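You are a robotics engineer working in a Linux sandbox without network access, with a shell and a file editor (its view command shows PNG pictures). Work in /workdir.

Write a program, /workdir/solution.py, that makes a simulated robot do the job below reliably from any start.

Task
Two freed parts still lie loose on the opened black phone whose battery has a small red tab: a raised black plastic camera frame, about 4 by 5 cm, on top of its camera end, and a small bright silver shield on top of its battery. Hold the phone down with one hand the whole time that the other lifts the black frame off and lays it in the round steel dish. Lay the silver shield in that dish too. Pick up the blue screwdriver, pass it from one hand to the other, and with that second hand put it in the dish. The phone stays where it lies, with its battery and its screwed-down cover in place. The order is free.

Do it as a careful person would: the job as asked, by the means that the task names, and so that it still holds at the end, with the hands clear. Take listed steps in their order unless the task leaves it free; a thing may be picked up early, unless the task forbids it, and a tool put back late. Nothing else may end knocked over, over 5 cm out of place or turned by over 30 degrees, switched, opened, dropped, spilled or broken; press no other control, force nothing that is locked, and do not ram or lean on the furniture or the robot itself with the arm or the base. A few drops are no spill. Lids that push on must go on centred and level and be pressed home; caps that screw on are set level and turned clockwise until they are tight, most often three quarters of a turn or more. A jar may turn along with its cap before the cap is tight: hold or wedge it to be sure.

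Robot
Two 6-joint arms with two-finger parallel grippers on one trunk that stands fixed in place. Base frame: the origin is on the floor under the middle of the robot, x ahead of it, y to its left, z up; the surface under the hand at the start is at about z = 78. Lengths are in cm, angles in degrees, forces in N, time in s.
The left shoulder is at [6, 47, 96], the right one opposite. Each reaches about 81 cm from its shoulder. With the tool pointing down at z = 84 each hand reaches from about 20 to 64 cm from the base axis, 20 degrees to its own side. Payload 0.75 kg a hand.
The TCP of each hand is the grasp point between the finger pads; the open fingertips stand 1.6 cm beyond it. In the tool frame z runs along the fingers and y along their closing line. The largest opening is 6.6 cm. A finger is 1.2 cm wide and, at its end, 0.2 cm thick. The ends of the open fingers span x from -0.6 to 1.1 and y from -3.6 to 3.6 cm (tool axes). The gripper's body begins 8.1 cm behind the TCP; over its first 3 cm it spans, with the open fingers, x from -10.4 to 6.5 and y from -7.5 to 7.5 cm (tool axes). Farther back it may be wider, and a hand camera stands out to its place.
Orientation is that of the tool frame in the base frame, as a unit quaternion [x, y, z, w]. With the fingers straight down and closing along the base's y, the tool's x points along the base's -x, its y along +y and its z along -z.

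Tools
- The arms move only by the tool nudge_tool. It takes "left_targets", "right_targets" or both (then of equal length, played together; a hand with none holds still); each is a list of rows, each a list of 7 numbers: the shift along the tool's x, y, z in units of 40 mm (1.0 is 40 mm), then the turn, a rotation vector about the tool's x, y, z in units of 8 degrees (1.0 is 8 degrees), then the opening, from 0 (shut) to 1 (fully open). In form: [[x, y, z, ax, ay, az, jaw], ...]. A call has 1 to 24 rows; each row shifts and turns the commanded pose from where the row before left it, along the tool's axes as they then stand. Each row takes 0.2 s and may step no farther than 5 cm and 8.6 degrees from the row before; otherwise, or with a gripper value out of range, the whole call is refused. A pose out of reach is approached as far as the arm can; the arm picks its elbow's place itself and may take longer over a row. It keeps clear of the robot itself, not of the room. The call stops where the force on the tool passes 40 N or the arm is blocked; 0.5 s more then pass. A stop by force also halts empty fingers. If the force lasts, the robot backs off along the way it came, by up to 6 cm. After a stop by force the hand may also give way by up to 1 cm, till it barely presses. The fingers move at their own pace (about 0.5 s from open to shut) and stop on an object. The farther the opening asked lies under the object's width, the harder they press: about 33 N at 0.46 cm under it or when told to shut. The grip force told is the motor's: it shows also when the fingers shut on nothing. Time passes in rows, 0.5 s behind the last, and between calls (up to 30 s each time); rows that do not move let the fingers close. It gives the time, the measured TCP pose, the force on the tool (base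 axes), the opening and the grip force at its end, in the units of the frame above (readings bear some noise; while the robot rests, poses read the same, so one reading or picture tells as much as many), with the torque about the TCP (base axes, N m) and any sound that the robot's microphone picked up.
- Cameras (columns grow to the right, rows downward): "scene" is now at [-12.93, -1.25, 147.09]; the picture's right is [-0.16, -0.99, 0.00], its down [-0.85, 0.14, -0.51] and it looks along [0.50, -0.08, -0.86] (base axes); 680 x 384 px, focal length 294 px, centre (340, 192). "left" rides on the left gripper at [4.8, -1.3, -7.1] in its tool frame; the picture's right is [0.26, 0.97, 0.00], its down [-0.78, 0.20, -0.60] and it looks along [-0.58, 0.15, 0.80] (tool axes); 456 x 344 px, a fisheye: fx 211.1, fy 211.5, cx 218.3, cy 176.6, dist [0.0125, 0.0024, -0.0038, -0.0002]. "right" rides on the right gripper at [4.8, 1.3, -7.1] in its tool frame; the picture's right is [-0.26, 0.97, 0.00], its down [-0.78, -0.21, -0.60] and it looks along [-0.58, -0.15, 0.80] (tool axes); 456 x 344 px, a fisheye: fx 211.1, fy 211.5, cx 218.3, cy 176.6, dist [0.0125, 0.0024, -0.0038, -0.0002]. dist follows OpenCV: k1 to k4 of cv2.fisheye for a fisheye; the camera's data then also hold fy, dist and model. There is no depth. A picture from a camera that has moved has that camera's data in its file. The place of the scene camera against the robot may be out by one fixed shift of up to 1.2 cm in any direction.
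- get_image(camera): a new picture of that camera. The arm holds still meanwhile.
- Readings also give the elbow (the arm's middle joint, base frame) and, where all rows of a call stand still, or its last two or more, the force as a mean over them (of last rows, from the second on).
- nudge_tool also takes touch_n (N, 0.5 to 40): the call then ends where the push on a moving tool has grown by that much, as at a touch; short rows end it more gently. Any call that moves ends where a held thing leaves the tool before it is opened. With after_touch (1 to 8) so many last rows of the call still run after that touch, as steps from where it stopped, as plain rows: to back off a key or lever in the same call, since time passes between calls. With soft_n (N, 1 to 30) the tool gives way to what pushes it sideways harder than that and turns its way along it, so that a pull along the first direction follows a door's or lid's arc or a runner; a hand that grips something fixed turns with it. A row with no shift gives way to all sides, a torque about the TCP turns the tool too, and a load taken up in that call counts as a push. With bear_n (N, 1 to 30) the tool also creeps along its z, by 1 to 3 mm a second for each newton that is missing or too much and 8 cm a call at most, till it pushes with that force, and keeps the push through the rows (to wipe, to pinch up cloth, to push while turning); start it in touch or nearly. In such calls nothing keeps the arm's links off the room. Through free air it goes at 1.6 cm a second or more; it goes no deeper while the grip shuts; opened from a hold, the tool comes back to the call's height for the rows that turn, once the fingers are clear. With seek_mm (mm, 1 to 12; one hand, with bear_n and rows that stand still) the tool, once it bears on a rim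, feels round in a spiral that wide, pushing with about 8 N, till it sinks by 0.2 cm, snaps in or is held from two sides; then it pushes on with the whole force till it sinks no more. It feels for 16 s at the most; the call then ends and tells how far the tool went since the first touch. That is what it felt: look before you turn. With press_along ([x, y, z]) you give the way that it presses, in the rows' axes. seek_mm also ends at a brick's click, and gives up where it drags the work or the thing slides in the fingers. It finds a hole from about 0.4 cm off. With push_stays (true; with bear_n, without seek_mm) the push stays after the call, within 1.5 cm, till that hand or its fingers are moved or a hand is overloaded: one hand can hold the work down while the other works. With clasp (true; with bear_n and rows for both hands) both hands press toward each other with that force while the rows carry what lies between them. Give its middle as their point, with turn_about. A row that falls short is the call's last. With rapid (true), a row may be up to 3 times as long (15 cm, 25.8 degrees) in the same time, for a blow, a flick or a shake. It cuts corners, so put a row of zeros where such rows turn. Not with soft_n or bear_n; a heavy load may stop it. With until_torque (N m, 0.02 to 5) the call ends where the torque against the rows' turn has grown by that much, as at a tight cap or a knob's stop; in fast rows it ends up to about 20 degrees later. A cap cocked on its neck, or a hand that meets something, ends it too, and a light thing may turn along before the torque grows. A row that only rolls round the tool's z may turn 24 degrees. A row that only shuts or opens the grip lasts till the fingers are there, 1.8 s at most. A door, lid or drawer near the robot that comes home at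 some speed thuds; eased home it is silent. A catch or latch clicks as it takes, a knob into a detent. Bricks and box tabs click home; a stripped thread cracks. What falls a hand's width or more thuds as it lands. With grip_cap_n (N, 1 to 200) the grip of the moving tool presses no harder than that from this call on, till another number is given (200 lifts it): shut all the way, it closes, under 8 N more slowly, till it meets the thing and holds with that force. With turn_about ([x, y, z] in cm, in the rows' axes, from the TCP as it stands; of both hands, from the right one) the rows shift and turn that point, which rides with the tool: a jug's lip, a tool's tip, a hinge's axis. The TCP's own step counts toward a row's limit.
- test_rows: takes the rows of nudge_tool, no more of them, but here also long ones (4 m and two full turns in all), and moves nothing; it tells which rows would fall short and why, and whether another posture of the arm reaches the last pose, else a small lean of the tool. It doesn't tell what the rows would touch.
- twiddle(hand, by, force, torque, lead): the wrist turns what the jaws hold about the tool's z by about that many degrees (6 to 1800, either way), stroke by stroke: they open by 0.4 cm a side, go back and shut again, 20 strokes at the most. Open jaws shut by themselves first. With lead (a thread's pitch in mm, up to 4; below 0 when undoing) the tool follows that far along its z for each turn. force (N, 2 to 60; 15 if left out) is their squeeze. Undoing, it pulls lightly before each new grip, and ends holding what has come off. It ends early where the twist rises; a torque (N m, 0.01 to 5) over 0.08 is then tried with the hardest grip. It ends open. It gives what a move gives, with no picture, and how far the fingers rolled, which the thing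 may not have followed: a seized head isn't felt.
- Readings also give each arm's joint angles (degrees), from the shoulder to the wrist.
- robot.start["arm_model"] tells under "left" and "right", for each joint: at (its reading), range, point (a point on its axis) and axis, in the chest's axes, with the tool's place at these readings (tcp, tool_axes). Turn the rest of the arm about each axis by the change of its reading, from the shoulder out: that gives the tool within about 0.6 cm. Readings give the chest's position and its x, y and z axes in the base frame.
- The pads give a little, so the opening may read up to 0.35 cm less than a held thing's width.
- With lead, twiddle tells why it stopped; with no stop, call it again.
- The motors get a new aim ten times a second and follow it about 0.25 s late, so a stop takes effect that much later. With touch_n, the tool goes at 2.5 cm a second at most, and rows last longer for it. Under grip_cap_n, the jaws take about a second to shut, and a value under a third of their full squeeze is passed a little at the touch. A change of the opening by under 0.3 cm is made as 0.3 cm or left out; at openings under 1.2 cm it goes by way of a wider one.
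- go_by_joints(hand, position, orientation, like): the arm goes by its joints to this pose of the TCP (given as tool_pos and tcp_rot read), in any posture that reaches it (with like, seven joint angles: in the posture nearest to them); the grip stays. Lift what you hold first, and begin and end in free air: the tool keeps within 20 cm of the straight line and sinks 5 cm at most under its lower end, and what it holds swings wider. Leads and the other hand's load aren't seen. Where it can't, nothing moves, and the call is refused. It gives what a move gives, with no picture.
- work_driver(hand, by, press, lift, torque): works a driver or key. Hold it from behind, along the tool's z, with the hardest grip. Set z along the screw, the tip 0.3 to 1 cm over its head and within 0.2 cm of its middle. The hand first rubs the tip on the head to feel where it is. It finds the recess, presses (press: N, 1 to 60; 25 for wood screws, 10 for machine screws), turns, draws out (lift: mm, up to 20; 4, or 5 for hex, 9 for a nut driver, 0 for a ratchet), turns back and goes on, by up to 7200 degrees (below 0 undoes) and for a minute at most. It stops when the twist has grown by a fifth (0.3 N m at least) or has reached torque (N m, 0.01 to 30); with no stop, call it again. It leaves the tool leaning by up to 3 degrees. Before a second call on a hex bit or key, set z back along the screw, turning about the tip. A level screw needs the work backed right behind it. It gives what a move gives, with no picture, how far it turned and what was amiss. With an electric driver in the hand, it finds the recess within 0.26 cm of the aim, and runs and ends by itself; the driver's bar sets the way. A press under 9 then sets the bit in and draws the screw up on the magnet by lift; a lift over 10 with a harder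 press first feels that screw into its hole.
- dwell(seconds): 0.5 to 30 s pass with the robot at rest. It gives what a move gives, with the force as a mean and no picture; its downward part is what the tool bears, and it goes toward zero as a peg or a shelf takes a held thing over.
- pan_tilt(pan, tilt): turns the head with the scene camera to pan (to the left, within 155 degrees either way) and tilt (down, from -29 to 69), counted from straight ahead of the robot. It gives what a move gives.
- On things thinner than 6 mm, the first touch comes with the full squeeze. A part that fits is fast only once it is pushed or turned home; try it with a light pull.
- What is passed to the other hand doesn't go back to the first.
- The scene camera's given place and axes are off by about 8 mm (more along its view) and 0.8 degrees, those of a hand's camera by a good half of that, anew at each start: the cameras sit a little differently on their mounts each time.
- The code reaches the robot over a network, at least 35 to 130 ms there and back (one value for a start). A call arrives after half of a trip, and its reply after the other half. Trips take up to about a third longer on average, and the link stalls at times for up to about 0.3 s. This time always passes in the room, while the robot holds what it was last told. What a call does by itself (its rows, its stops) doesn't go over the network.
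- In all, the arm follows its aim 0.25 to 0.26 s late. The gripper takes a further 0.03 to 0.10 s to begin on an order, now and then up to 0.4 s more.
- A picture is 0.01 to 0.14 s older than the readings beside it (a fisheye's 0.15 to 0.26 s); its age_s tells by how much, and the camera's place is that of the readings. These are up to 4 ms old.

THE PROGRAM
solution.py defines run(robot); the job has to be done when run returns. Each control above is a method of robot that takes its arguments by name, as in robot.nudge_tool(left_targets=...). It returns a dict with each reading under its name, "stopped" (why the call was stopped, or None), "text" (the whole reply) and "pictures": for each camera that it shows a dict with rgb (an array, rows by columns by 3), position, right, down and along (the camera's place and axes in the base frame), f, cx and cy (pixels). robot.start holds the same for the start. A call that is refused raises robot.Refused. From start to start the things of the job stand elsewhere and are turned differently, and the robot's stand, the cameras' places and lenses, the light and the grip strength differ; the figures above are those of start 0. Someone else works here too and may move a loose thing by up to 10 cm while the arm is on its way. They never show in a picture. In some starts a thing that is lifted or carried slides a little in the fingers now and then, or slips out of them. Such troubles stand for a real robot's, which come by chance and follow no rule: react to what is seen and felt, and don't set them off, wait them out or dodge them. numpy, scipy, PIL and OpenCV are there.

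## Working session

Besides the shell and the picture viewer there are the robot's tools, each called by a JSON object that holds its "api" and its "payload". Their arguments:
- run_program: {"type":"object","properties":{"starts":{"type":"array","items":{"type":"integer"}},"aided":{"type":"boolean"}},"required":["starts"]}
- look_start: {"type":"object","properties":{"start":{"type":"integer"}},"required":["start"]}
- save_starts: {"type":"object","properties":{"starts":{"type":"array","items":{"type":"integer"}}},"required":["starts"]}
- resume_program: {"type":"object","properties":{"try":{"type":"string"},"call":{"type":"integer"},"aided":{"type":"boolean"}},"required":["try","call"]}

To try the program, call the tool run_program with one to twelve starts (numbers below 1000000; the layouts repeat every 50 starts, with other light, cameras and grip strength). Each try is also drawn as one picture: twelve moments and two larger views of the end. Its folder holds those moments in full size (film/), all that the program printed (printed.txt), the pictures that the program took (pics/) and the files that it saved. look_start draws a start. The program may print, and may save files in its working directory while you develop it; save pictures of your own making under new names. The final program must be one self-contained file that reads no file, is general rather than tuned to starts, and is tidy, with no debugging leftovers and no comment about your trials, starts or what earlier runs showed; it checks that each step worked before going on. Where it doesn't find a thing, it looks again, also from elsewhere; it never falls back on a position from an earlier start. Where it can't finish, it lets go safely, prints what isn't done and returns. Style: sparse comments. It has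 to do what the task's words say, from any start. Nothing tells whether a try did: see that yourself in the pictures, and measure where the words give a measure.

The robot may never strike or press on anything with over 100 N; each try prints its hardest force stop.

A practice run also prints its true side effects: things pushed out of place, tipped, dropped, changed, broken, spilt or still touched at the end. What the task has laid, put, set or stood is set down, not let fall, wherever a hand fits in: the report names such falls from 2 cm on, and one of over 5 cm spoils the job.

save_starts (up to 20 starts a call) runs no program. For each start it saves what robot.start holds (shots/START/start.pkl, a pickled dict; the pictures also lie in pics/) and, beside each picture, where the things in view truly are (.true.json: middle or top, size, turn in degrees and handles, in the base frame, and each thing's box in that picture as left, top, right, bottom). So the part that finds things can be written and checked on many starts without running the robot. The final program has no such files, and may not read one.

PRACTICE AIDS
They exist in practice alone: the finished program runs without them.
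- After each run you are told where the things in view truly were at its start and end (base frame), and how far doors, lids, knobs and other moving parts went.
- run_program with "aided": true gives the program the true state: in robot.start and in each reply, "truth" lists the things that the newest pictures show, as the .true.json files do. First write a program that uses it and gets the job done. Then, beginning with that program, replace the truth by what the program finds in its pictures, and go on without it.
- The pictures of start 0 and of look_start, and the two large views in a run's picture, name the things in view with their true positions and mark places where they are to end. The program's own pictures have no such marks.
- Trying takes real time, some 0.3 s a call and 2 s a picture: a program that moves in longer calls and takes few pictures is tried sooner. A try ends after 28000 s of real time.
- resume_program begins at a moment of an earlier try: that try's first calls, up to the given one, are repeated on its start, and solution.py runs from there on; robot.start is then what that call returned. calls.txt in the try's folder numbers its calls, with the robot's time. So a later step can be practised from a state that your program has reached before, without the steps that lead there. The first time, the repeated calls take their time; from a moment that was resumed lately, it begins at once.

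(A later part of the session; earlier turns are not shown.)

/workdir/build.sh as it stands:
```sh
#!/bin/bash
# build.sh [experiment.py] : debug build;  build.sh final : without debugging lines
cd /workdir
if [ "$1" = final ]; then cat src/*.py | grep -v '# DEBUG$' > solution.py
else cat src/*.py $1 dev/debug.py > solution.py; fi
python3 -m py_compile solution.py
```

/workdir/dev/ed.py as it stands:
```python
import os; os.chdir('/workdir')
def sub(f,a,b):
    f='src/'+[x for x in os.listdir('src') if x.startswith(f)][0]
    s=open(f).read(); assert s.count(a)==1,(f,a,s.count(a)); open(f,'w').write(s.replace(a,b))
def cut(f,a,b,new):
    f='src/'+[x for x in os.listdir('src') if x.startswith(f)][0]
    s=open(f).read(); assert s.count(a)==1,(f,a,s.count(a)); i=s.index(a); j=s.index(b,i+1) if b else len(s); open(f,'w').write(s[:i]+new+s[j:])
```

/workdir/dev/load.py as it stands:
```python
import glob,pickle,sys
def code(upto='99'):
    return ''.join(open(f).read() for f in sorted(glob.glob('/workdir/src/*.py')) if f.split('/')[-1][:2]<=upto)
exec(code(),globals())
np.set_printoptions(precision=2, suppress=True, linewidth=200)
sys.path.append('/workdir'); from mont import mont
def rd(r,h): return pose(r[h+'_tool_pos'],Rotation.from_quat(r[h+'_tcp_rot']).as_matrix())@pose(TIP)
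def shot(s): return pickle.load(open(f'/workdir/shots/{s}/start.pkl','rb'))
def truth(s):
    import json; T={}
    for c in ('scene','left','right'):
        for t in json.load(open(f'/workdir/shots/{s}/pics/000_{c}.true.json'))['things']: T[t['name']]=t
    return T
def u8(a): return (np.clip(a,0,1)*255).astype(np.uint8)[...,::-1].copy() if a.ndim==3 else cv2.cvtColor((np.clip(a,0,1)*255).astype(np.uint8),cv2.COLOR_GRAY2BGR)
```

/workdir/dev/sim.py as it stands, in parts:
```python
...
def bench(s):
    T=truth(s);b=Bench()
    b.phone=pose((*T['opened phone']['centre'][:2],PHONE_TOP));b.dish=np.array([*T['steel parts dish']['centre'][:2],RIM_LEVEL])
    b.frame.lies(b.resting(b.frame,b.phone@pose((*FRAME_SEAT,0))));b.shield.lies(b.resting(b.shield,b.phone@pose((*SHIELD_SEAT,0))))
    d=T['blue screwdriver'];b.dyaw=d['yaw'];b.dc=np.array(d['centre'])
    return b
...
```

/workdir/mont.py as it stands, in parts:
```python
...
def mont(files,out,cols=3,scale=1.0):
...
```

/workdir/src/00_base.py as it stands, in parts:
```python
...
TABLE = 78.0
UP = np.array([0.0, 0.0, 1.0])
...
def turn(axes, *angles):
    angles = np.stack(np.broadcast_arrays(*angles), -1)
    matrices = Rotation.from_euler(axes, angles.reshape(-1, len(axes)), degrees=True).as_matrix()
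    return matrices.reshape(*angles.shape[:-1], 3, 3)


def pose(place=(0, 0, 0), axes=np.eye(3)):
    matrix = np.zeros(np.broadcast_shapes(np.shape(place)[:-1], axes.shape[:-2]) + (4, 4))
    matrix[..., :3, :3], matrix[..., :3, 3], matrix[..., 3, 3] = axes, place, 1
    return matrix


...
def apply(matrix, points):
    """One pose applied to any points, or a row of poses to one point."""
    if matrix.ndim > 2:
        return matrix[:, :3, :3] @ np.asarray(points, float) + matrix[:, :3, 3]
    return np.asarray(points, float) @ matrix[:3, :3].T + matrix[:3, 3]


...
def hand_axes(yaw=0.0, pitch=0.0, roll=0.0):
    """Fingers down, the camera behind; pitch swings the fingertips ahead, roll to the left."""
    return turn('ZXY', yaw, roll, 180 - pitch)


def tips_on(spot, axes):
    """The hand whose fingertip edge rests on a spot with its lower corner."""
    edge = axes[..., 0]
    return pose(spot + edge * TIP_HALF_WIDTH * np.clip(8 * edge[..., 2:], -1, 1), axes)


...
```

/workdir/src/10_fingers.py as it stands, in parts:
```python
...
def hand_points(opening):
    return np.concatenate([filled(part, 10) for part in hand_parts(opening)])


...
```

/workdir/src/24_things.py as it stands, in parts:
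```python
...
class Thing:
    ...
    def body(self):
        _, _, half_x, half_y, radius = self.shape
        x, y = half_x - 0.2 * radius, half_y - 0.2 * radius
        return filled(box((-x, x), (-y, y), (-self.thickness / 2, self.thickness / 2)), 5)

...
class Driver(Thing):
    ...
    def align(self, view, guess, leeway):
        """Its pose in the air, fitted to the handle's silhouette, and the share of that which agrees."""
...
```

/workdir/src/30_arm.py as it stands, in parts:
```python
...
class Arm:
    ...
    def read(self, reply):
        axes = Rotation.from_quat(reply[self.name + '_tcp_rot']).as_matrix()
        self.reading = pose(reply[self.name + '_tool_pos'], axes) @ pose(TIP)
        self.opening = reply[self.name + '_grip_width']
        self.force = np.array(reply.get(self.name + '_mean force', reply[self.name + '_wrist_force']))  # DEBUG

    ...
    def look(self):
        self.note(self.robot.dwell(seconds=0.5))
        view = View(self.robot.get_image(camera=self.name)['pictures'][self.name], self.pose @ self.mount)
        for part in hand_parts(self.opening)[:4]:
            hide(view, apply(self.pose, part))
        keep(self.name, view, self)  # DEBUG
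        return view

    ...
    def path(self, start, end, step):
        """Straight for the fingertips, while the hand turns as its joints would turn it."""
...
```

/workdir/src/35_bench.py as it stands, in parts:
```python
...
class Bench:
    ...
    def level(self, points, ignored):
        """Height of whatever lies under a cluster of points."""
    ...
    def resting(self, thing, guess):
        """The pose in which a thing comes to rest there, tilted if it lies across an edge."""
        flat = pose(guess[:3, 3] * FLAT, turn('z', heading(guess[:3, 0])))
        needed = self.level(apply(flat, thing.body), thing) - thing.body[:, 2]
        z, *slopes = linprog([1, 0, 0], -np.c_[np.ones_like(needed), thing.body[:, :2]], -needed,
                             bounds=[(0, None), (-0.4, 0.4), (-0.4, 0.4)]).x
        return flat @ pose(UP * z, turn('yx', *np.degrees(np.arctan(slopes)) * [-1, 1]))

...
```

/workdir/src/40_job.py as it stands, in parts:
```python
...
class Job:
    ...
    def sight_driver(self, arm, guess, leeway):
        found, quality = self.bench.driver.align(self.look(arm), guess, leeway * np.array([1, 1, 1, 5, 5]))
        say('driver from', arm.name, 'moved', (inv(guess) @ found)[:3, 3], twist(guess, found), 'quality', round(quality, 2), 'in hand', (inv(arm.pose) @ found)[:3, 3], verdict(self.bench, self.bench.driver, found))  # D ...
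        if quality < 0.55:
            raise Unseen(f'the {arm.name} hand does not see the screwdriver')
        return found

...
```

View /workdir/v/a.png

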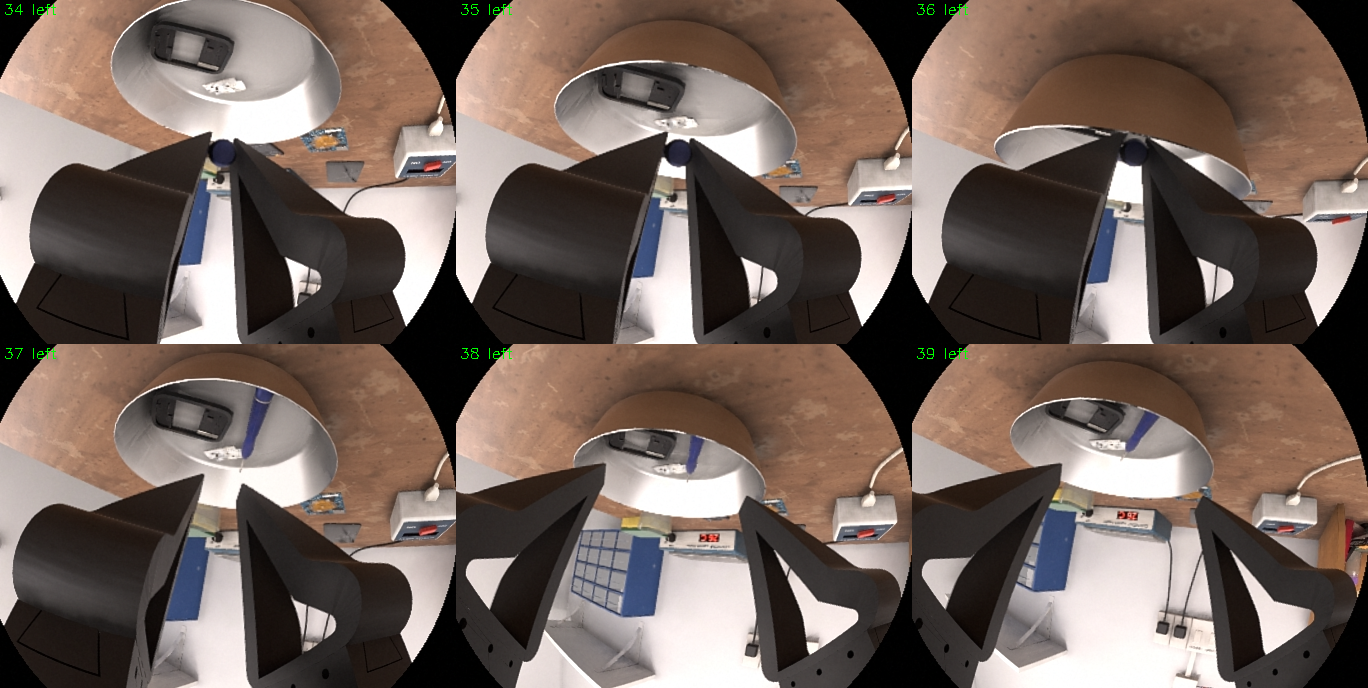

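```bash
cd /workdir && cp solution.py /tmp/sol_keep.py && cat > solution.py <<'E'
def run(robot):
    def sh(r):
        print({k:r[k] for k in r if k.startswith('left') or k in('time','stopped')})
    sh(robot.start)
    for i in range(3):
        sh(robot.dwell(seconds=0.5))
    r=robot.nudge_tool(left_targets=[[0,0,0,0,0,0,1]]*4,grip_cap_n=20)
    print(r['text'][:1500])
    for i in range(2):
        sh(robot.dwell(seconds=0.5))
E
```

```text
(no output)
```

{"api": "resume_program", "payload": {"try": "029_start11", "call": 159, "aided": true}}

```text
start 11: the program ran to its end; ended at 286 s after 6 calls; force stops 0; side effects: none; picture: runs/030_start11/film.png
truly, at the start (base frame, cm): opened phone middle [36.0, 0.0, 78.4], turned -90.0 degrees; camera frame middle [40.9, -0.5, 78.9], turned -90.0 degrees; steel parts dish middle [57.5, -7.2, 80.1], turned -87.0 degrees; shield can middle [34.5, 0.0, 78.8], turned -90.0 degrees; blue screwdriver middle [37.3, -10.3, 78.5], turned -85.0 degrees; phone battery middle [35.1, 0.0, 78.5], turned -90.0 degrees; board cover middle [41.1, 0.0, 78.6], turned -90.0 degrees; small plastic cup middle [70.5, -21.0, 80.0], turned -90.0 degrees
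truly, at the end (base frame, cm): opened phone middle [36.1, -0.1, 78.4], turned -90.0 degrees; camera frame middle [54.9, -9.0, 78.6], turned -54.0 degrees; steel parts dish middle [57.4, -7.3, 80.1], turned -87.0 degrees; shield can middle [60.1, -9.6, 78.5], turned -9.0 degrees; blue screwdriver middle [58.8, -6.2, 78.9], turned 51.0 degrees; board cover middle [41.2, 0.0, 78.6], turned -90.0 degrees; phone battery middle [35.2, -0.1, 78.5], turned -90.0 degrees; customer's board middle [75.0, -4.0, 78.1], turned -90.0 degrees; customer's battery middle [75.0, -13.5, 78.2], turned -84.0 degrees; small plastic cup middle [70.5, -21.0, 80.0], turned -90.0 degrees; bench charger middle [77.1, 10.0, 79.8], turned -90.0 degrees; sponge middle [77.0, -30.5, 79.6]; cracked screen glass middle [90.5, -3.0, 78.2], turned -98.0 degrees; heater knob middle [84.8, -29.2, 80.1], turned to 0.0 degrees (shut 0.0, open 120.0); tape scrap middle [72.6, 33.3, 78.1], turned -175.0 degrees; screen heating plate middle [93.0, -23.0, 80.9], turned -90.0 degrees
truly, parts that move: heater knob turns from 0 (shut) to 120 (open) degrees: 0 at the start, 0 to 0 on the way, 0 at the end
, 56.7, 0.0, 43.0, 2.3, 42.6, -3.3], 'left_elbow': [25.6, 26.49, 107.52]}
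{'stopped': None, 'time': 280.4, 'left_tool_pos': [53.96, -4.2, 86.68], 'left_tcp_rot': [0.388, 0.863, -0.135, 0.294], 'left_wrist_force': [0.9, -0.5, -8.9], 'left_mean force': [-0.09, 0.46, -8.25], 'left_wrist_torque': [-0.2, -0.17, 0.0], 'left_grip_width': 1.71, 'left_grasp_force': 0.0, 'left_joint angles': [46.4, 56.7, 0.0, 43.0, 2.3, 42.6, -3.2], 'left_elbow': [25.51, 26.5, 107.49]}
{'stopped': None, 'time': 281.6, 'left_tool_pos': [54.0, -4.21, 86.77], 'left_tcp_rot': [0.388, 0.863, -0.136, 0.295], 'left_wrist_force': [1.2, 0.0, -7.6], 'left_mean force': [1.33, -0.61, -7.9], 'left_wrist_torque': [-0.21, -0.14, 0.02], 'left_grip_width': 1.71, 'left_grasp_force': 0.0, 'left_joint angles': [46.4, 56.7, 0.0, 42.9, 2.3, 42.6, -3.2], 'left_elbow': [25.51, 26.5, 107.49]}
time: 283.6
left_tool_pos: [53.98, -4.24, 86.8]
left_tcp_rot: [0.388, 0.862, -0.137, 0.295]
left_wrist_force: [2.3, -3.3, 0.8]
left_mean force: [4.38, -5.08, 0.73]
left_wrist_torque: [0.06, -0.07, -0.01]
left_grip_width: 6.61
left_grasp_force: 0.1
left_joint angles: [46.4, 56.6, 0.0, 42.9, 2.4, 42.5, -3.3]
left_elbow: [25.51, 26.5, 107.49]
right_tool_pos: [28.09, -30.4, 102.25]
right_tcp_rot: [0.025, 1.0, 0.005, -0.009]
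right_wrist_force: [4.7, 3.5, 0.9]
right_mean force: [5.16, 3.55, 0.9]
right_wrist_torque: [0.0, 0.01, 0.02]
right_grip_width: 3.04
right_grasp_force: 0.1
right_joint angles: [36.1, -14.8, 0.0, 113.0, 1.2, 82.2, 38.8]
right_elbow: [4.5, -48.1, 126.52]
left joints allow a turn about the tool's z of: [170.0, -180.0]
chest position: [0.0, 0.0, 96.02]
chest axes: [[1.0, 0.0, 0.0], [0.0, 1.0, 0.0], [0.0, 0.0, 1.0]]
head pan, tilt: [0.1, 50.0]
{'stopped': None, 'time': 284.7, 'left_tool_pos': [53.98, -4.23, 86.79], 'left_tcp_rot': [0.388, 0.862, -0.137, 0.295], 'left_wrist_force': [2.9, -2.7, 1.2], 'left_mean force': [2.38, -2.77, 0.35], 'left_wrist_torque': [0.05, -0.06, 0.02], 'left_grip_width': 6.61, 'left_grasp_force': 0.1, 'left_joint angles': [46.4, 56.6, 0.0, 43.0, 2.4, 42.5, -3.3], 'left_elbow': [25.51, 26.5, 107.49]}
{'stopped': None, 'time': 285.8, 'left_tool_pos': [53.98, -4.23, 86.79], 'left_tcp_rot': [0.388, 0.862, -0.137, 0.295], 'left_wrist_force': [0.8, -2.7, 0.6], 'left_mean force': [2.52, -2.65, 0.17], 'left_wrist_torque': [0.05, -0.06, 0.01], 'left_grip_width': 6.61, 'left_grasp_force': 0.1, 'left_joint angles': [46.4, 56.6, 0.0, 43.0, 2.4, 42.5, -3.3], 'left_elbow': [25.51, 26.5, 107.49]}
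```

```bash
cd /workdir && cp /tmp/sol_keep.py solution.py; grep -E "TROUBLE|grasp|meeting|survey driver" runs/029_start4/log.txt | cut -c1-220; echo; grep -E "TROUBLE|grasp|track black|jaw" runs/029_start19/log.txt | cut -c1-200 | head -70; echo; grep -E "TROUBLE|grasp|survey driver|track blue" runs/029_start31/log.txt | cut -c1-200
```

```text
 23 grasp left black frame 3.9 Grasp(x=1, yaw=0, pitch=10, width=4.0, opening=5.8, way_out=array([0., 0., 1.]))
 61 grasp right silver shield 1.5 Grasp(x=0, yaw=180, pitch=30, width=1.8, opening=3.6, way_out=array([0., 0., 1.]))
 95 survey driver [33.83 -8.34 78.7 ] 4.650496006011963 ERR [0.25 4.33 0.2 ] yaw 181 (tilt 1)
 99 grasp left blue screwdriver 6.0 Grasp(x=2.35, yaw=0, pitch=25, width=0.95, opening=2.75, way_out=array([0., 0., 1.]))
119 TROUBLE the hands cannot meet
120 TROUBLE the hands cannot meet
121 TROUBLE the hands cannot meet
122 TROUBLE the hands cannot meet
130 grasp left blue screwdriver 4.4 Grasp(x=2.35, yaw=0, pitch=20, width=0.95, opening=2.75, way_out=array([0., 0., 1.]))
149 meeting [37.33 -5.84 87.  ] [ 31 -45 -57] [-46  -9  26] [-2.62  0.79  0.21] [0.42 0.88 0.23]
154 TROUBLE the right hand does not see the screwdriver
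156 meeting [37.33 -5.84 87.  ] [ 31 -45 -57] [-46  -9  26] [-2.62  0.79  0.21] [0.42 0.88 0.23]
161 TROUBLE the right hand does not see the screwdriver
163 meeting [37.33 -5.84 87.  ] [ 31 -45 -57] [-46  -9  26] [-2.62  0.79  0.21] [0.42 0.88 0.23]
168 TROUBLE the right hand does not see the screwdriver
170 meeting [37.33 -5.84 87.  ] [ 31 -45 -57] [-46  -9  26] [-2.62  0.79  0.21] [0.42 0.88 0.23]
175 TROUBLE the right hand does not see the screwdriver
185 grasp left blue screwdriver 4.1 Grasp(x=2.35, yaw=0, pitch=20, width=0.95, opening=2.75, way_out=array([0., 0., 1.]))
202 meeting [37.33 -5.84 87.  ] [ 31 -46 -57] [-46  -9  26] [-2.62  0.79  0.21] [0.42 0.88 0.23]

  5 jaw right 6.6 6.6
  8 track black frame [40.98  0.13 78.9 ] 0 up [0. 0.] score 1.84 ERR [ 0.11 -0.    0.  ] yaw 0 (tilt 0)
  8 track black frame [40.98  0.06 78.9 ] 180 up [0. 0.] score 1.06 ERR [ 0.11 -0.07  0.  ] yaw 180 (tilt 0)
 12 jaw left 6.6 6.6
 19 jaw left 0 0.0
 23 grasp right black frame 2.1 Grasp(x=1, yaw=0, pitch=15, width=4.0, opening=5.8, way_out=array([0., 0., 1.]))
 26 track black frame [41.05  0.13 78.9 ] 0 up [0. 0.] score 4.11 ERR [ 0.18 -0.    0.  ] yaw 0 (tilt 0)
 29 track black frame [41.05  0.13 78.9 ] 0 up [0. 0.] score 4.51 ERR [ 0.28 -0.    0.  ] yaw 0 (tilt 0)
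 33 track black frame [41.12  0.13 78.9 ] 0 up [0. 0.] score 4.67 ERR [ 0.35 -0.    0.  ] yaw 0 (tilt 0)
 40 jaw right 0 3.84
 41 TROUBLE the black frame slipped out of the right hand
 44 jaw right 6.6 6.6
 47 track black frame [41.43 -0.14 78.9 ] 2 up [0. 0.] score 4.17 ERR [0.26 0.02 0.  ] yaw -3 (tilt 0)
 47 track black frame [41.43 -0.14 78.9 ] -179 up [0. 0.] score 2.46 ERR [0.26 0.02 0.  ] yaw 176 (tilt 0)
 47 grasp right black frame 2.5 Grasp(x=1, yaw=0, pitch=20, width=4.0, opening=5.8, way_out=array([0., 0., 1.]))
 50 track black frame [41.43 -0.14 78.9 ] 1 up [0. 0.] score 4.64 ERR [0.26 0.02 0.  ] yaw -4 (tilt 0)
 53 track black frame [41.43 -0.14 78.9 ] 1 up [0. 0.] score 4.83 ERR [0.26 0.02 0.  ] yaw -4 (tilt 0)
 56 track black frame [41.43 -0.14 78.9 ] 1 up [0. 0.] score 4.9 ERR [0.26 0.02 0.  ] yaw -4 (tilt 0)
 63 jaw right 0 4.11
 64 TROUBLE the black frame slipped out of the right hand
 67 jaw right 6.6 6.6
 70 track black frame [41.39 -0.3  78.9 ] -3 up [0. 0.] score 4.06 ERR [ 0.22 -0.03  0.  ] yaw -4 (tilt 0)
 70 track black frame [41.32 -0.29 78.9 ] 177 up [0. 0.] score 2.24 ERR [ 0.15 -0.03  0.  ] yaw 176 (tilt 0)
 70 grasp right black frame 2.6 Grasp(x=1, yaw=0, pitch=20, width=4.0, opening=5.8, way_out=array([0., 0., 1.]))
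 73 track black frame [41.31 -0.36 78.9 ] -1 up [0. 0.] score 4.56 ERR [ 0.14 -0.1  -0.  ] yaw -2 (tilt 0)
 76 track black frame [41.38 -0.29 78.9 ] -3 up [0. 0.] score 4.79 ERR [ 0.21 -0.03  0.  ] yaw -4 (tilt 0)
 79 track black frame [41.38 -0.36 78.9 ] -1 up [0. 0.] score 4.79 ERR [ 0.21 -0.1  -0.  ] yaw -2 (tilt 0)
 86 jaw right 0 4.68
 87 jaw right 5.2 5.16
 87 TROUBLE the right hand missed the black frame (opening 4.68 cm)
 91 jaw right 6.6 6.57
 94 track black frame [41.39 -0.28 78.9 ] -3 up [0. 0.] score 4.15 ERR [ 0.32 -0.01  0.  ] yaw -4 (tilt 0)
 94 track black frame [41.39 -0.28 78.9 ] 177 up [0. 0.] score 2.33 ERR [ 0.32 -0.01  0.  ] yaw 176 (tilt 0)
 94 grasp right black frame 2.8 Grasp(x=0, yaw=0, pitch=10, width=4.0, opening=5.8, way_out=array([0., 0., 1.]))
 97 track black frame [41.31 -0.34 78.9 ] -1 up [0. 0.] score 4.54 ERR [ 0.14 -0.08  0.  ] yaw -2 (tilt 0)
100 track black frame [41.31 -0.34 78.9 ] -1 up [0. 0.] score 4.67 ERR [ 0.14 -0.08  0.  ] yaw -2 (tilt 0)
103 track black frame [41.31 -0.41 78.9 ] 1 up [0. 0.] score 4.67 ERR [ 0.14 -0.15  0.  ] yaw 0 (tilt 0)
111 jaw right 0 5.13
112 jaw right 5.2 5.13
112 TROUBLE the right hand missed the black frame (opening 5.13 cm)
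116 jaw right 6.6 6.6
119 track black frame [41.36 -0.36 78.9 ] -1 up [0. 0.] score 2.97 ERR [ 0.19 -0.1   0.  ] yaw -2 (tilt 0)
119 track black frame [41.36 -0.36 78.9 ] 179 up [0. 0.] score 1.32 ERR [ 0.19 -0.1   0.  ] yaw 178 (tilt 0)
119 grasp right black frame 3.3 Grasp(x=1, yaw=0, pitch=20, width=4.0, opening=5.8, way_out=array([0., 0., 1.]))
122 track black frame [41.36 -0.36 78.9 ] -1 up [0. 0.] score 4.55 ERR [ 0.19 -0.1   0.  ] yaw -2 (tilt 0)
125 track black frame [41.36 -0.36 78.9 ] -1 up [0. 0.] score 4.74 ERR [ 0.19 -0.1   0.  ] yaw -2 (tilt 0)
128 track black frame [41.36 -0.36 78.9 ] -1 up [0. 0.] score 4.87 ERR [ 0.19 -0.1   0.  ] yaw -2 (tilt 0)
135 jaw right 0 3.87
147 jaw right 4.57 4.53
150 track black frame [52.08 -8.91 78.4 ] 39 up [0. 0.] score 8.38 ERR [ 0.24  0.21 -0.2 ] yaw -1 (tilt 0)
154 jaw right 6.6 6.57
157 grasp right silver shield 1.2 Grasp(x=0, yaw=0, pitch=20, width=1.8, opening=3.6, way_out=array([0., 0., 1.]))
173 jaw right 0 1.77
186 jaw right 2.4699999999999998 2.4
193 jaw right 6.6 6.6
196 grasp right blue screwdriver 7.8 Grasp(x=2.35, yaw=0, pitch=-5, width=0.95, opening=2.75, way_out=array([0., 0., 1.]))
213 jaw right 0 0.84
217 jaw left 4 3.99
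238 jaw left 0 0.99
239 jaw right 3 3.03
254 jaw left 1.69 1.74
258 jaw left 6.6 6.6

 26 grasp right black frame 2.4 Grasp(x=1, yaw=0, pitch=15, width=4.0, opening=5.8, way_out=array([0., 0., 1.]))
 65 grasp right silver shield 1.6 Grasp(x=0, yaw=0, pitch=15, width=1.8, opening=3.6, way_out=array([0., 0., 1.]))
 83 TROUBLE the silver shield slipped out of the right hand
109 survey driver [ 43.04 -17.78  78.7 ] 4.548004627227783 ERR [-0.28  3.32  0.2 ] yaw 179 (tilt 1)
113 track blue screwdriver [ 43.17 -17.62  78.5 ] -89 up [0. 0.] score 7.75 ERR [-0.1   0.59  0.  ] yaw -1 (tilt 1)
113 track blue screwdriver [ 43.17 -17.55  78.5 ] 91 up [0. 0.] score 5.92 ERR [-0.15  3.55  0.  ] yaw 179 (tilt 1)
113 grasp right blue screwdriver 8.9 Grasp(x=2.35, yaw=0, pitch=-5, width=0.95, opening=2.75, way_out=array([0., 0., 1.]))
117 track blue screwdriver [ 43.24 -17.69  78.5 ] -88 up [0. 0.] score 7.62 ERR [-0.    0.52  0.  ] yaw 0 (tilt 1)
120 track blue screwdriver [ 43.25 -17.9   78.5 ] -88 up [0. 0.] score 7.48 ERR [0.01 0.31 0.  ] yaw 0 (tilt 1)
123 track blue screwdriver [ 43.25 -17.97  78.5 ] -88 up [0. 0.] score 7.69 ERR [0.01 0.24 0.  ] yaw 0 (tilt 1)
168 track blue screwdriver [59.68 -7.06 86.01] -30 up [ 0.36 -0.35] score 0.2 ERR [ 3.21 -2.32  7.64] yaw 2 (tilt 1)
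172 track blue screwdriver [50.51  0.92 78.5 ] -15 up [0. 0.] score 0.0 ERR [-6.88  5.   -0.4 ] yaw 16 (tilt 1)
172 track blue screwdriver [55.64 -3.33 87.09] 154 up [ 0.34 -0.37] score 0.02 ERR [-3.08  2.47  8.69] yaw 186 (tilt 1)
175 track blue screwdriver [54.44 -2.92 88.96] 152 up [ 0.36 -0.36] score 0.08 ERR [-4.34  3.02 10.58] yaw 184 (tilt 1)
175 track blue screwdriver [50.76 -0.77 78.5 ] -29 up [0. 0.] score 0.24 ERR [-6.75  2.99 -0.4 ] yaw 3 (tilt 1)
178 track blue screwdriver [57.23 -4.06 79.29] -52 up [0.12 0.25] score 0.43 ERR [0.54 0.12 0.56] yaw -19 (tilt 1)
178 track blue screwdriver [51.71  1.26 78.5 ] 125 up [0. 0.] score 0.0 ERR [-7.91  6.91 -0.4 ] yaw 157 (tilt 1)
181 track blue screwdriver [46.85 -1.35 78.59] 171 up [ 0.02 -0.  ] score 0.03 ERR [-13.37   3.33  -0.28] yaw 203 (tilt 1)
181 track blue screwdriver [58.49 -4.84 85.33] 7 up [ 0.33 -0.38] score 0.0 ERR [2.61 0.73 6.91] yaw 38 (tilt 1)
184 track blue screwdriver [29.14  2.87 79.03] 2 up [ 0.12 -0.37] score 1.09 ERR [-28.22   7.37   0.3 ] yaw 33 (tilt 1)
184 track blue screwdriver [29.19  2.34 79.16] -177 up [-0.14  0.35] score 0.0 ERR [-31.04   6.73   0.06] yaw 214 (tilt 1)
184 TROUBLE the blue screwdriver was not found
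188 survey driver [57.55 -4.03 78.7 ] 3.652268171310425 ERR [-0.96  2.09 -0.2 ] yaw 183 (tilt 1)
192 track blue screwdriver [57.31 -3.41 79.14] -31 up [ 0.12 -0.01] score 3.7 ERR [-0.05 -0.01  0.42] yaw 1 (tilt 1)
192 track blue screwdriver [54.82 -2.39 90.63] 158 up [ 0.32 -0.39] score -0.35 ERR [-5.05  2.26 12.2 ] yaw 189 (tilt 1)
195 track blue screwdriver [58.23 -4.21 79.77] -33 up [0.23 0.01] score 3.13 ERR [ 0.82 -0.68  1.21] yaw 0 (tilt 1)
195 track blue screwdriver [54.1  -2.51 91.31] 161 up [ 0.33 -0.38] score 0.02 ERR [-5.79  2.23 12.89] yaw 192 (tilt 1)
198 track blue screwdriver [60.3  10.09 78.5 ] -7 up [0. 0.] score 0.68 ERR [ 2.95 14.37 -0.4 ] yaw 25 (tilt 1)
198 track blue screwdriver [58.83  9.59 78.5 ] -175 up [0. 0.] score 0.0 ERR [-1.41 13.92 -0.4 ] yaw 217 (tilt 1)
201 track blue screwdriver [ 84.95 -16.78  78.5 ] -24 up [0. 0.] score 0.55 ERR [ 27.48 -12.91  -0.4 ] yaw 8 (tilt 1)
201 track blue screwdriver [44.91  1.09 78.5 ] 130 up [0. 0.] score 0.0 ERR [-14.82   6.66  -0.4 ] yaw 161 (tilt 1)
204 track blue screwdriver [28.12  2.81 78.89] 1 up [ 0.09 -0.37] score 1.08 ERR [-29.23   7.29   0.13] yaw 33 (tilt 1)
204 track blue screwdriver [29.26  2.2  79.2 ] 168 up [0. 0.] score 0.0 ERR [-30.95   6.96   0.3 ] yaw 199 (tilt 1)
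```

```bash
cd /workdir && export OMP_NUM_THREADS=1; sed -n '/^ 33 /,/^136 /p' runs/029_start19/log.txt | grep -vE "quality|fix |track" | cut -c1-170; 
```

```text
 33 pic 7 right
 34 move right to [42.58  0.13 79.92] off [-0.11 -0.13 -0.23] 0.3 F [12.31 20.63 -2.04] w 5.16 effort 0.6
 35 move right to [42.58  0.13 78.87] off [-0.09 -0.02 -0.04] 0.4 F [-1.67 -1.57  6.15] w 5.16 effort 0.56
 36 press right [-0.05  0.01 -0.01] F [-10.5 -15.1   9.5]
 38 pic 8 right
 40 jaw right 0 3.84
 41    [call 41] nudge_tool stopped in row 10 (right hand): the held thing left the tool; the commanded pose is now the measured one
 41 TROUBLE the black frame slipped out of the right hand
 43 bear left [30.19 -1.82 78.84] [-0.29 -1.84  9.75]
 44 jaw right 6.6 6.6
 45 move right to [41.95  0.87 85.  ] off [-0.2   0.07 -0.53] 0.5 F [16.44 23.8  -2.28] w 6.6 effort 0.11
 47 pic 9 right
 47 grasp right black frame 2.5 Grasp(x=1, yaw=0, pitch=20, width=4.0, opening=5.8, way_out=array([0., 0., 1.]))
 48 move right to [42.89 -0.09 84.86] off [-0.03  0.22  0.51] 1.0 F [-12.95 -23.21  -0.78] w 5.91 effort 0.87
 50 pic 10 right
 51 move right to [42.89 -0.12 81.36] off [-0.02  0.1   0.19] 0.2 F [2.27 5.31 5.5 ] w 5.91 effort 0.26
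 53 pic 11 right
 54 move right to [42.89 -0.12 80.16] off [0.06 0.21 0.39] 0.7 F [-13.11 -19.49   2.86] w 5.91 effort 0.29
 56 pic 12 right
 57 move right to [42.89 -0.12 79.96] off [-0.04 -0.02 -0.06] 0.2 F [-2.74 -3.62  3.65] w 5.19 effort 0.27
 58 move right to [42.89 -0.12 78.91] off [-0.03 -0.01 -0.  ] 0.1 F [1.03 2.91 4.94] w 5.19 effort 0.25
 59 press right [-0.02 -0.04 -0.05] F [ -9.5 -13.1   7.4]
 61 pic 13 right
 63 jaw right 0 4.11
 64 TROUBLE the black frame slipped out of the right hand
 66 bear left [30.25 -1.79 78.84] [-0.26 -0.15  9.38]
 67 jaw right 6.6 6.6
 68 move right to [42.21  0.41 85.  ] off [-0.1  -0.08 -0.4 ] 0.4 F [14.03 20.48 -2.48] w 6.6 effort 0.1
 70 pic 14 right
 70 grasp right black frame 2.6 Grasp(x=1, yaw=0, pitch=20, width=4.0, opening=5.8, way_out=array([0., 0., 1.]))
 71 move right to [42.84 -0.37 84.86] off [-0.04  0.05  0.28] 0.2 F [-13.99 -25.16  -1.39] w 5.88 effort 1.14
 73 pic 15 right
 74 move right to [42.76 -0.39 81.36] off [-0.15 -0.08 -0.34] 0.5 F [14.01 24.97 -4.58] w 5.88 effort 0.25
 76 pic 16 right
 77 move right to [42.83 -0.37 80.16] off [ 0.13 -0.02  0.23] 0.3 F [-12.75 -21.14   1.67] w 5.88 effort 0.34
 79 pic 17 right
 80 move right to [42.83 -0.39 79.96] off [ 0.01  0.07 -0.05] 0.3 F [11.7  21.32 -3.08] w 5.19 effort 0.28
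 81 move right to [42.83 -0.39 78.91] off [0.02 0.02 0.03] 0.2 F [0.82 2.73 5.44] w 5.19 effort 0.26
 82 press right [ 0.03  0.   -0.04] F [-0.6  0.4  7.2]
 84 pic 18 right
 86 jaw right 0 4.68
 87 jaw right 5.2 5.16
 87 TROUBLE the right hand missed the black frame (opening 4.68 cm)
 89 bear left [30.31 -1.76 78.83] [ 0.17 -0.89  9.57]
 90 move right to [42.76 -0.39 84.86] off [ 0.05 -0.09 -0.19] 0.5 F [-0.46 -2.02 -8.62] w 5.19 effort 0.44
 91 jaw right 6.6 6.57
 92 move right to [41.98  0.43 85.  ] off [-0.09 -0.02 -0.27] 0.3 F [16.47 23.77 -2.06] w 6.57 effort 0.1
 94 pic 19 right
 94 grasp right black frame 2.8 Grasp(x=0, yaw=0, pitch=10, width=4.0, opening=5.8, way_out=array([0., 0., 1.]))
 95 move right to [41.86 -0.3  84.78] off [ 0.06 -0.07  0.25] 0.3 F [-16.9  -26.91  -2.04] w 5.82 effort 2.68
 97 pic 20 right
 98 move right to [41.78 -0.35 81.28] off [-0.03 -0.18 -0.21] 0.3 F [17.59 26.76 -3.42] w 5.82 effort 0.89
100 pic 21 right
101 move right to [41.78 -0.35 80.08] off [ 0.03 -0.01  0.2 ] 0.3 F [-12.37 -17.17   2.87] w 5.82 effort 0.89
103 pic 22 right
104 move right to [41.78 -0.4  79.88] off [-0.07 -0.04 -0.06] 0.1 F [1.26 2.83 4.38] w 5.22 effort 0.83
105 move right to [41.78 -0.4  78.83] off [0.04 0.11 0.12] 0.4 F [-0.59 -0.11  5.  ] w 5.22 effort 0.78
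106 press right [-0.03  0.06 -0.1 ] F [-15.3 -21.4   5.7]
107 press right [-0.03  0.06 -0.12] F [-14.5 -19.6   9.1]
109 pic 23 right
111 jaw right 0 5.13
112 jaw right 5.2 5.13
112 TROUBLE the right hand missed the black frame (opening 5.13 cm)
114 bear left [30.36 -1.69 78.83] [-0.28  2.48  9.49]
115 move right to [41.78 -0.35 84.78] off [ 0.01  0.04 -0.04] 0.2 F [-0.46 -1.9  -8.37] w 5.25 effort 1.39
116 jaw right 6.6 6.6
117 move right to [41.91  0.39 85.  ] off [-0.04 -0.06 -0.04] 0.3 F [16.27 20.14 -2.94] w 6.6 effort 0.03
119 pic 24 right
119 grasp right black frame 3.3 Grasp(x=1, yaw=0, pitch=20, width=4.0, opening=5.8, way_out=array([0., 0., 1.]))
120 move right to [42.81 -0.39 84.86] off [ 0.07 -0.02  0.11] 0.4 F [-11.36 -20.28   0.06] w 5.79 effort 1.18
122 pic 25 right
123 move right to [42.81 -0.39 81.36] off [-0.07 -0.06 -0.11] 0.2 F [14.99 24.63 -4.37] w 5.79 effort 0.33
125 pic 26 right
126 move right to [42.81 -0.39 80.16] off [-0.01 -0.07  0.07] 0.1 F [-13.03 -19.43   3.22] w 5.79 effort 0.31
128 pic 27 right
129 move right to [42.81 -0.39 79.96] off [ 0.   -0.07 -0.2 ] 0.3 F [-1.5  -0.68  3.46] w 5.19 effort 0.29
130 move right to [42.81 -0.39 78.91] off [-0.07 -0.18 -0.04] 0.5 F [-4.06 -7.64  4.54] w 5.19 effort 0.27
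131 press right [-0.01 -0.06 -0.04] F [-3.1 -6.1  6.3]
133 pic 28 right
135 jaw right 0 3.87
136 move right to [42.79 -0.34 84.86] off [0.02 0.1  0.2 ] 0.5 F [-1.21 -0.87 -8.98] w 3.87 effort 0.45
```

```bash
cd /workdir && export OMP_NUM_THREADS=1 && rm -f v/a.png && cat dev/zoom.py | head -20 && python3 - <<'E'
import pickle,cv2,numpy as np,sys
sys.path.append('/workdir'); from mont import mont
K=pickle.load(open('runs/029_start19/kept.pkl','rb'))
ims=[]
for i in (8,13,18,23,28):
    im=K[i]['picture']['rgb'][40:220,90:360,::-1].copy(); im=cv2.resize(im,None,fx=2.4,fy=2.4,interpolation=cv2.INTER_CUBIC)
    im=(255*(im/255.)**0.7).astype(np.uint8)
    cv2.putText(im,str(i),(3,14),0,.5,(0,255,0),1); ims.append(im)
mont(ims,'v/a.png',2,1)
E
```

```text
import sys,pickle,cv2,numpy as np
sys.path.append('/workdir'); from mont import mont
run=sys.argv[1];K=pickle.load(open(f'/workdir/runs/{run}/kept.pkl','rb'));cols=int(sys.argv[2]);sc=float(sys.argv[3]);x0,y0,x1,y1=map(int,sys.argv[4].split(','))
ims=[]
for i in map(int,sys.argv[5:]):
    im=K[i]['picture']['rgb'][y0:y1,x0:x1,::-1].astype(np.float32)/255
    im=(im**0.6*255).astype(np.uint8);im=cv2.resize(im,None,fx=sc,fy=sc,interpolation=cv2.INTER_CUBIC);cv2.putText(im,f"{i}",(3,14),0,.5,(0,255,0),1);ims.append(im)
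mont(ims,'/workdir/v/a.png',cols,1)
```

View /workdir/v/a.png

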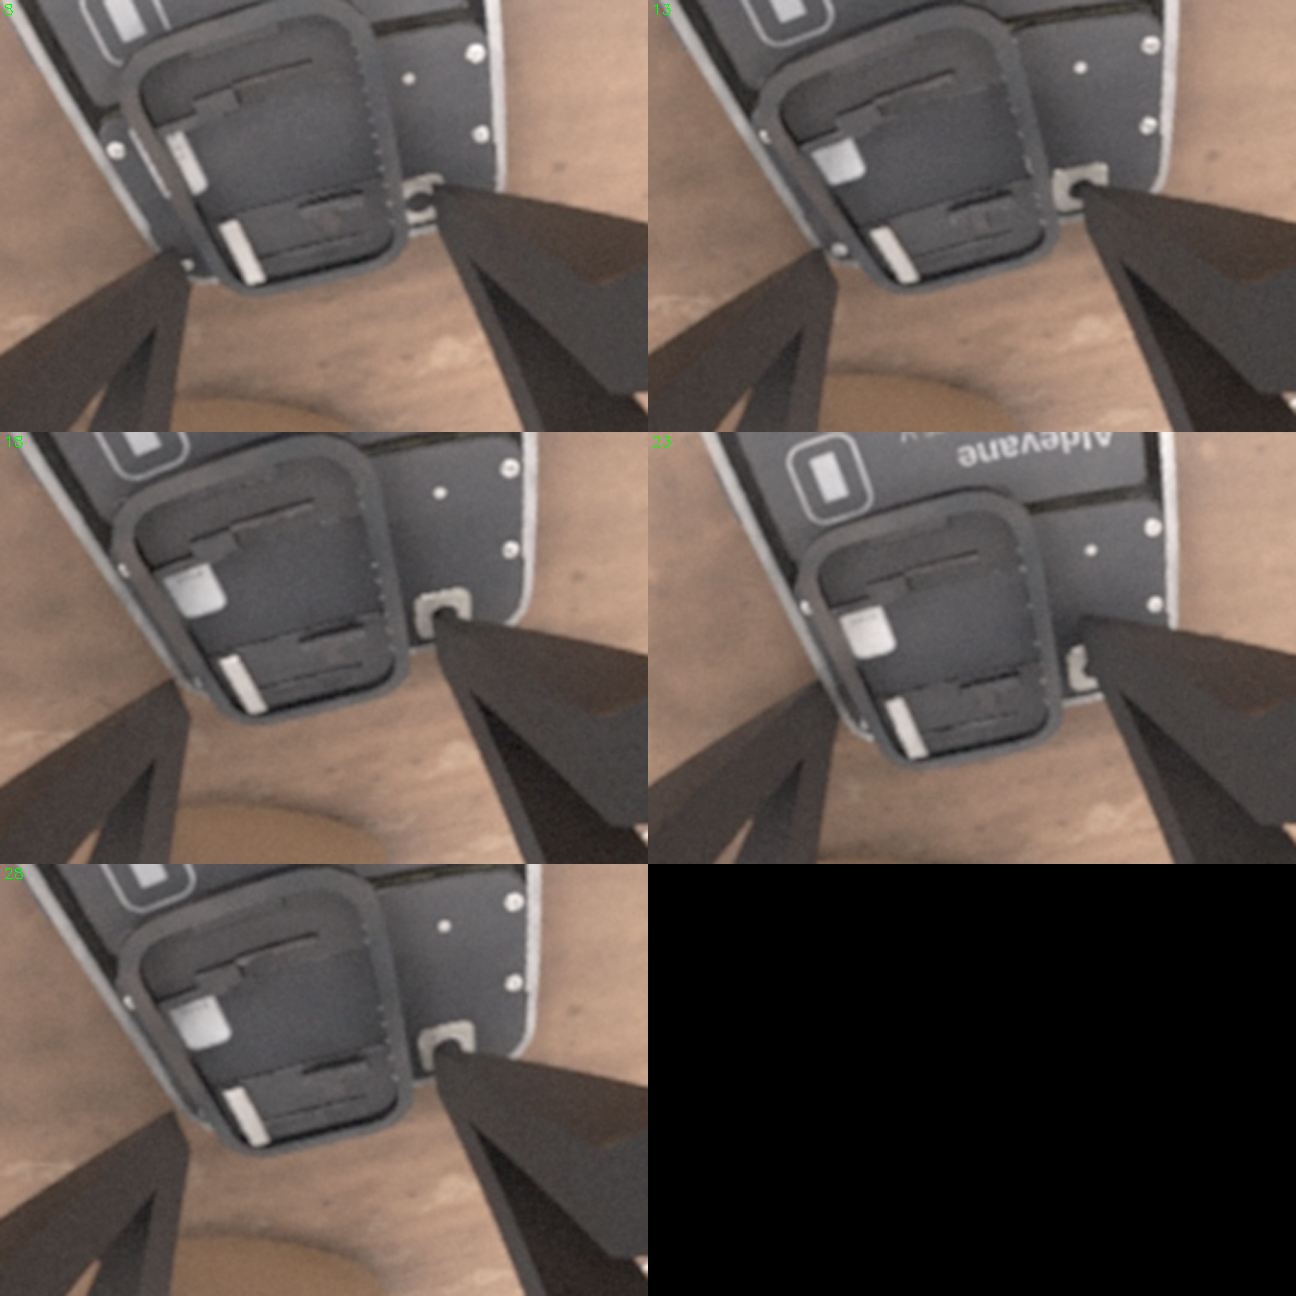

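```bash
cd /workdir && cat dev/h5.py; echo ------; cat dev/sim.py | head -40; echo -----; ls dev shots | head -100 | tr '\n' ' '
```

```text
exec(open('/workdir/dev/sim.py').read())
for s in (10,12,2,15,30,4,3,8):
    b=bench(s);D=b.driver
    b.frame.lies(b.resting(b.frame,pose(b.dish+(-1,-1,0),turn('z',40))));b.shield.pose=None
    print(s,across(b.dish-L.shoulder).round(1))
    for x in (-3.4,-2.7,-2):
        out=f'  x{x}'
        for beta in (25,35,45,55,65):
            grip=pose((x, 0, 0), hand_axes(0, beta)) @ pose(UP * 0.9)
            lc,lh=b.laying(L,D,inv(grip),1.6)
            out+=f' | b{beta} '+('-' if lh is None else f'{lc:.1f} {ang(lh)} e{L.effort(lh):.1f} f{(lh@inv(grip))[2,3]-78.7:.1f}')
        print(out)
------
exec(open('/workdir/dev/load.py').read())
import time
def say(*a): pass
def keep(*a): pass
def verdict(*a): return ''
class R0: start=shot(0)
L,R=Arm(R0,'left'),Arm(R0,'right');L.partner,R.partner=R,L
for a in (L,R): a.reading=pose((28,30*a.side,100),hand_axes())
def bench(s):
    T=truth(s);b=Bench()
    b.phone=pose((*T['opened phone']['centre'][:2],PHONE_TOP));b.dish=np.array([*T['steel parts dish']['centre'][:2],RIM_LEVEL])
    b.frame.lies(b.resting(b.frame,b.phone@pose((*FRAME_SEAT,0))));b.shield.lies(b.resting(b.shield,b.phone@pose((*SHIELD_SEAT,0))))
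    d=T['blue screwdriver'];b.dyaw=d['yaw'];b.dc=np.array(d['centre'])
    return b
def ang(h):
    e=Rotation.from_matrix(h[:3,:3]).as_euler('ZXY',degrees=True); return np.array([e[0],(180-e[2]+180)%360-180,e[1]]).round().astype(int)
-----
dev: V.pkl a1.py a10.py a2.py a3.py a4.py a5.py a6.py a7.py a8.py a9.py b1.py b2.py b3.py c1.py c2.py c3.py c4.py c5.py c6.py cam.py d1.py debug.py e1.py e10.py e2.py e20.py e21.py e3.py e4.py e5.py e6.py e7.py e8.py e9.py ed.py f1.py f2.py f3.py fing.py fix.py g1.py g2.py g3.py h1.py h10.py h11.py h12.py h13.py h2.py h3.py h4.py h5.py h6.py h7.py h8.py h9.py kin.py lib0.py load.py mounts.pkl plot.py reg.py show.py sim.py sum.py tmpl.npy zoom.py  shots: 0 1 10 11 12 13 14 15 16 17 18 19 2 20 21 22 23 24 25 26 27 28 29 3 30 31 32 33 34 
```

```bash
cd /workdir && export OMP_NUM_THREADS=1 && cat dev/load.py && python3 - <<'E'
exec(open('/workdir/dev/ed.py').read())
sub('40',"self.bench.driver.align(self.look(arm), guess","self.bench.driver.align(arm.look(), guess")
sub('35',"needed = self.level(apply(flat, thing.body), thing) - thing.body[:, 2]","needed = np.minimum(self.level(apply(flat, thing.body), thing), TABLE + 1.2) - thing.body[:, 2]")
E
./build.sh; cat > dev/h14.py <<'E'
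exec(open('/workdir/dev/sim.py').read())
for giver in (L,R):
  print(giver.name)
  for flip in (0,180):
    for pitch in range(-30,46,5):
        held=inv(tips_on(np.array([2.35,0,-0.5]),hand_axes(flip,pitch)))
        taken=KDTree(apply(inv(held),hand_points(2.5)))
        row=[]
        for x in (-3,-2):
            for p in (25,35,45,55):
                grip=pose((x, 0, 0), hand_axes(0, p)) @ pose(UP * 0.9)
                row.append(max(taken.query(apply(pose(axes=turn('x',a*giver.side))@grip,hand_points(4)),distance_upper_bound=4)[0].min() for a in (60,75,90,105)))
        print(flip,pitch,np.round(row,1))
  break
E
python3 dev/h14.py
```

```text
import glob,pickle,sys
def code(upto='99'):
    return ''.join(open(f).read() for f in sorted(glob.glob('/workdir/src/*.py')) if f.split('/')[-1][:2]<=upto)
exec(code(),globals())
np.set_printoptions(precision=2, suppress=True, linewidth=200)
sys.path.append('/workdir'); from mont import mont
def rd(r,h): return pose(r[h+'_tool_pos'],Rotation.from_quat(r[h+'_tcp_rot']).as_matrix())@pose(TIP)
def shot(s): return pickle.load(open(f'/workdir/shots/{s}/start.pkl','rb'))
def truth(s):
    import json; T={}
    for c in ('scene','left','right'):
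        for t in json.load(open(f'/workdir/shots/{s}/pics/000_{c}.true.json'))['things']: T[t['name']]=t
    return T
def u8(a): return (np.clip(a,0,1)*255).astype(np.uint8)[...,::-1].copy() if a.ndim==3 else cv2.cvtColor((np.clip(a,0,1)*255).astype(np.uint8),cv2.COLOR_GRAY2BGR)
left
0 -30 [inf inf inf inf 3.3 3.2 3.2 3.2]
0 -25 [inf inf inf inf 3.2 3.1 3.1 3.1]
0 -20 [4.  3.9 3.9 3.9 3.  3.  3.  3. ]
0 -15 [3.8 3.9 3.8 3.8 2.9 2.9 2.8 2.8]
0 -10 [3.6 3.7 3.5 3.6 2.6 2.7 2.6 2.7]
0 -5 [3.5 3.5 3.4 3.5 2.5 2.6 2.5 2.6]
0 0 [3.5 3.6 3.5 3.5 2.6 2.6 2.6 2.6]
0 5 [3.5 3.6 3.5 3.5 2.6 2.6 2.6 2.7]
0 10 [3.3 3.3 3.3 3.3 2.4 2.4 2.4 2.5]
0 15 [2.8 2.9 2.9 2.8 2.  2.1 2.2 2.1]
0 20 [2.3 2.2 2.1 2.  1.7 1.8 1.7 1.6]
0 25 [1.9 1.4 1.2 1.1 1.3 1.4 0.9 0.7]
0 30 [1.4 0.9 0.3 0.2 0.9 1.  0.2 0.2]
0 35 [1.  0.6 0.1 0.2 0.5 0.6 0.1 0.1]
0 40 [0.5 0.2 0.1 0.1 0.1 0.2 0.1 0.1]
0 45 [0.1 0.1 0.1 0.1 0.1 0.1 0.1 0.1]
180 -30 [0.9 1.  1.1 1.1 0.4 0.4 0.5 0.6]
180 -25 [1.3 1.5 1.6 1.6 0.7 0.8 0.9 1. ]
180 -20 [1.8 1.9 1.9 2.  1.1 1.2 1.3 1.3]
180 -15 [2.2 2.3 2.4 2.3 1.4 1.6 1.6 1.6]
180 -10 [2.6 2.7 2.8 2.7 1.8 1.9 2.  1.9]
180 -5 [2.9 3.  3.  3.  2.  2.1 2.2 2.2]
180 0 [2.9 3.  3.  3.1 2.  2.1 2.2 2.2]
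180 5 [3.  3.1 3.  3.1 2.  2.1 2.2 2.2]
180 10 [3.2 3.2 3.2 3.2 2.2 2.3 2.3 2.4]
180 15 [3.5 3.5 3.4 3.5 2.5 2.5 2.5 2.6]
180 20 [3.7 3.8 3.7 3.7 2.8 2.8 2.7 2.8]
180 25 [3.9 4.  3.9 3.9 3.  3.  2.9 2.9]
180 30 [inf inf inf inf 3.1 3.2 3.1 3.1]
180 35 [inf inf inf inf 3.3 3.3 3.2 3.2]
180 40 [inf inf inf inf 3.4 3.3 3.3 3.3]
180 45 [inf inf inf inf 3.5 3.4 3.4 3.4]
```

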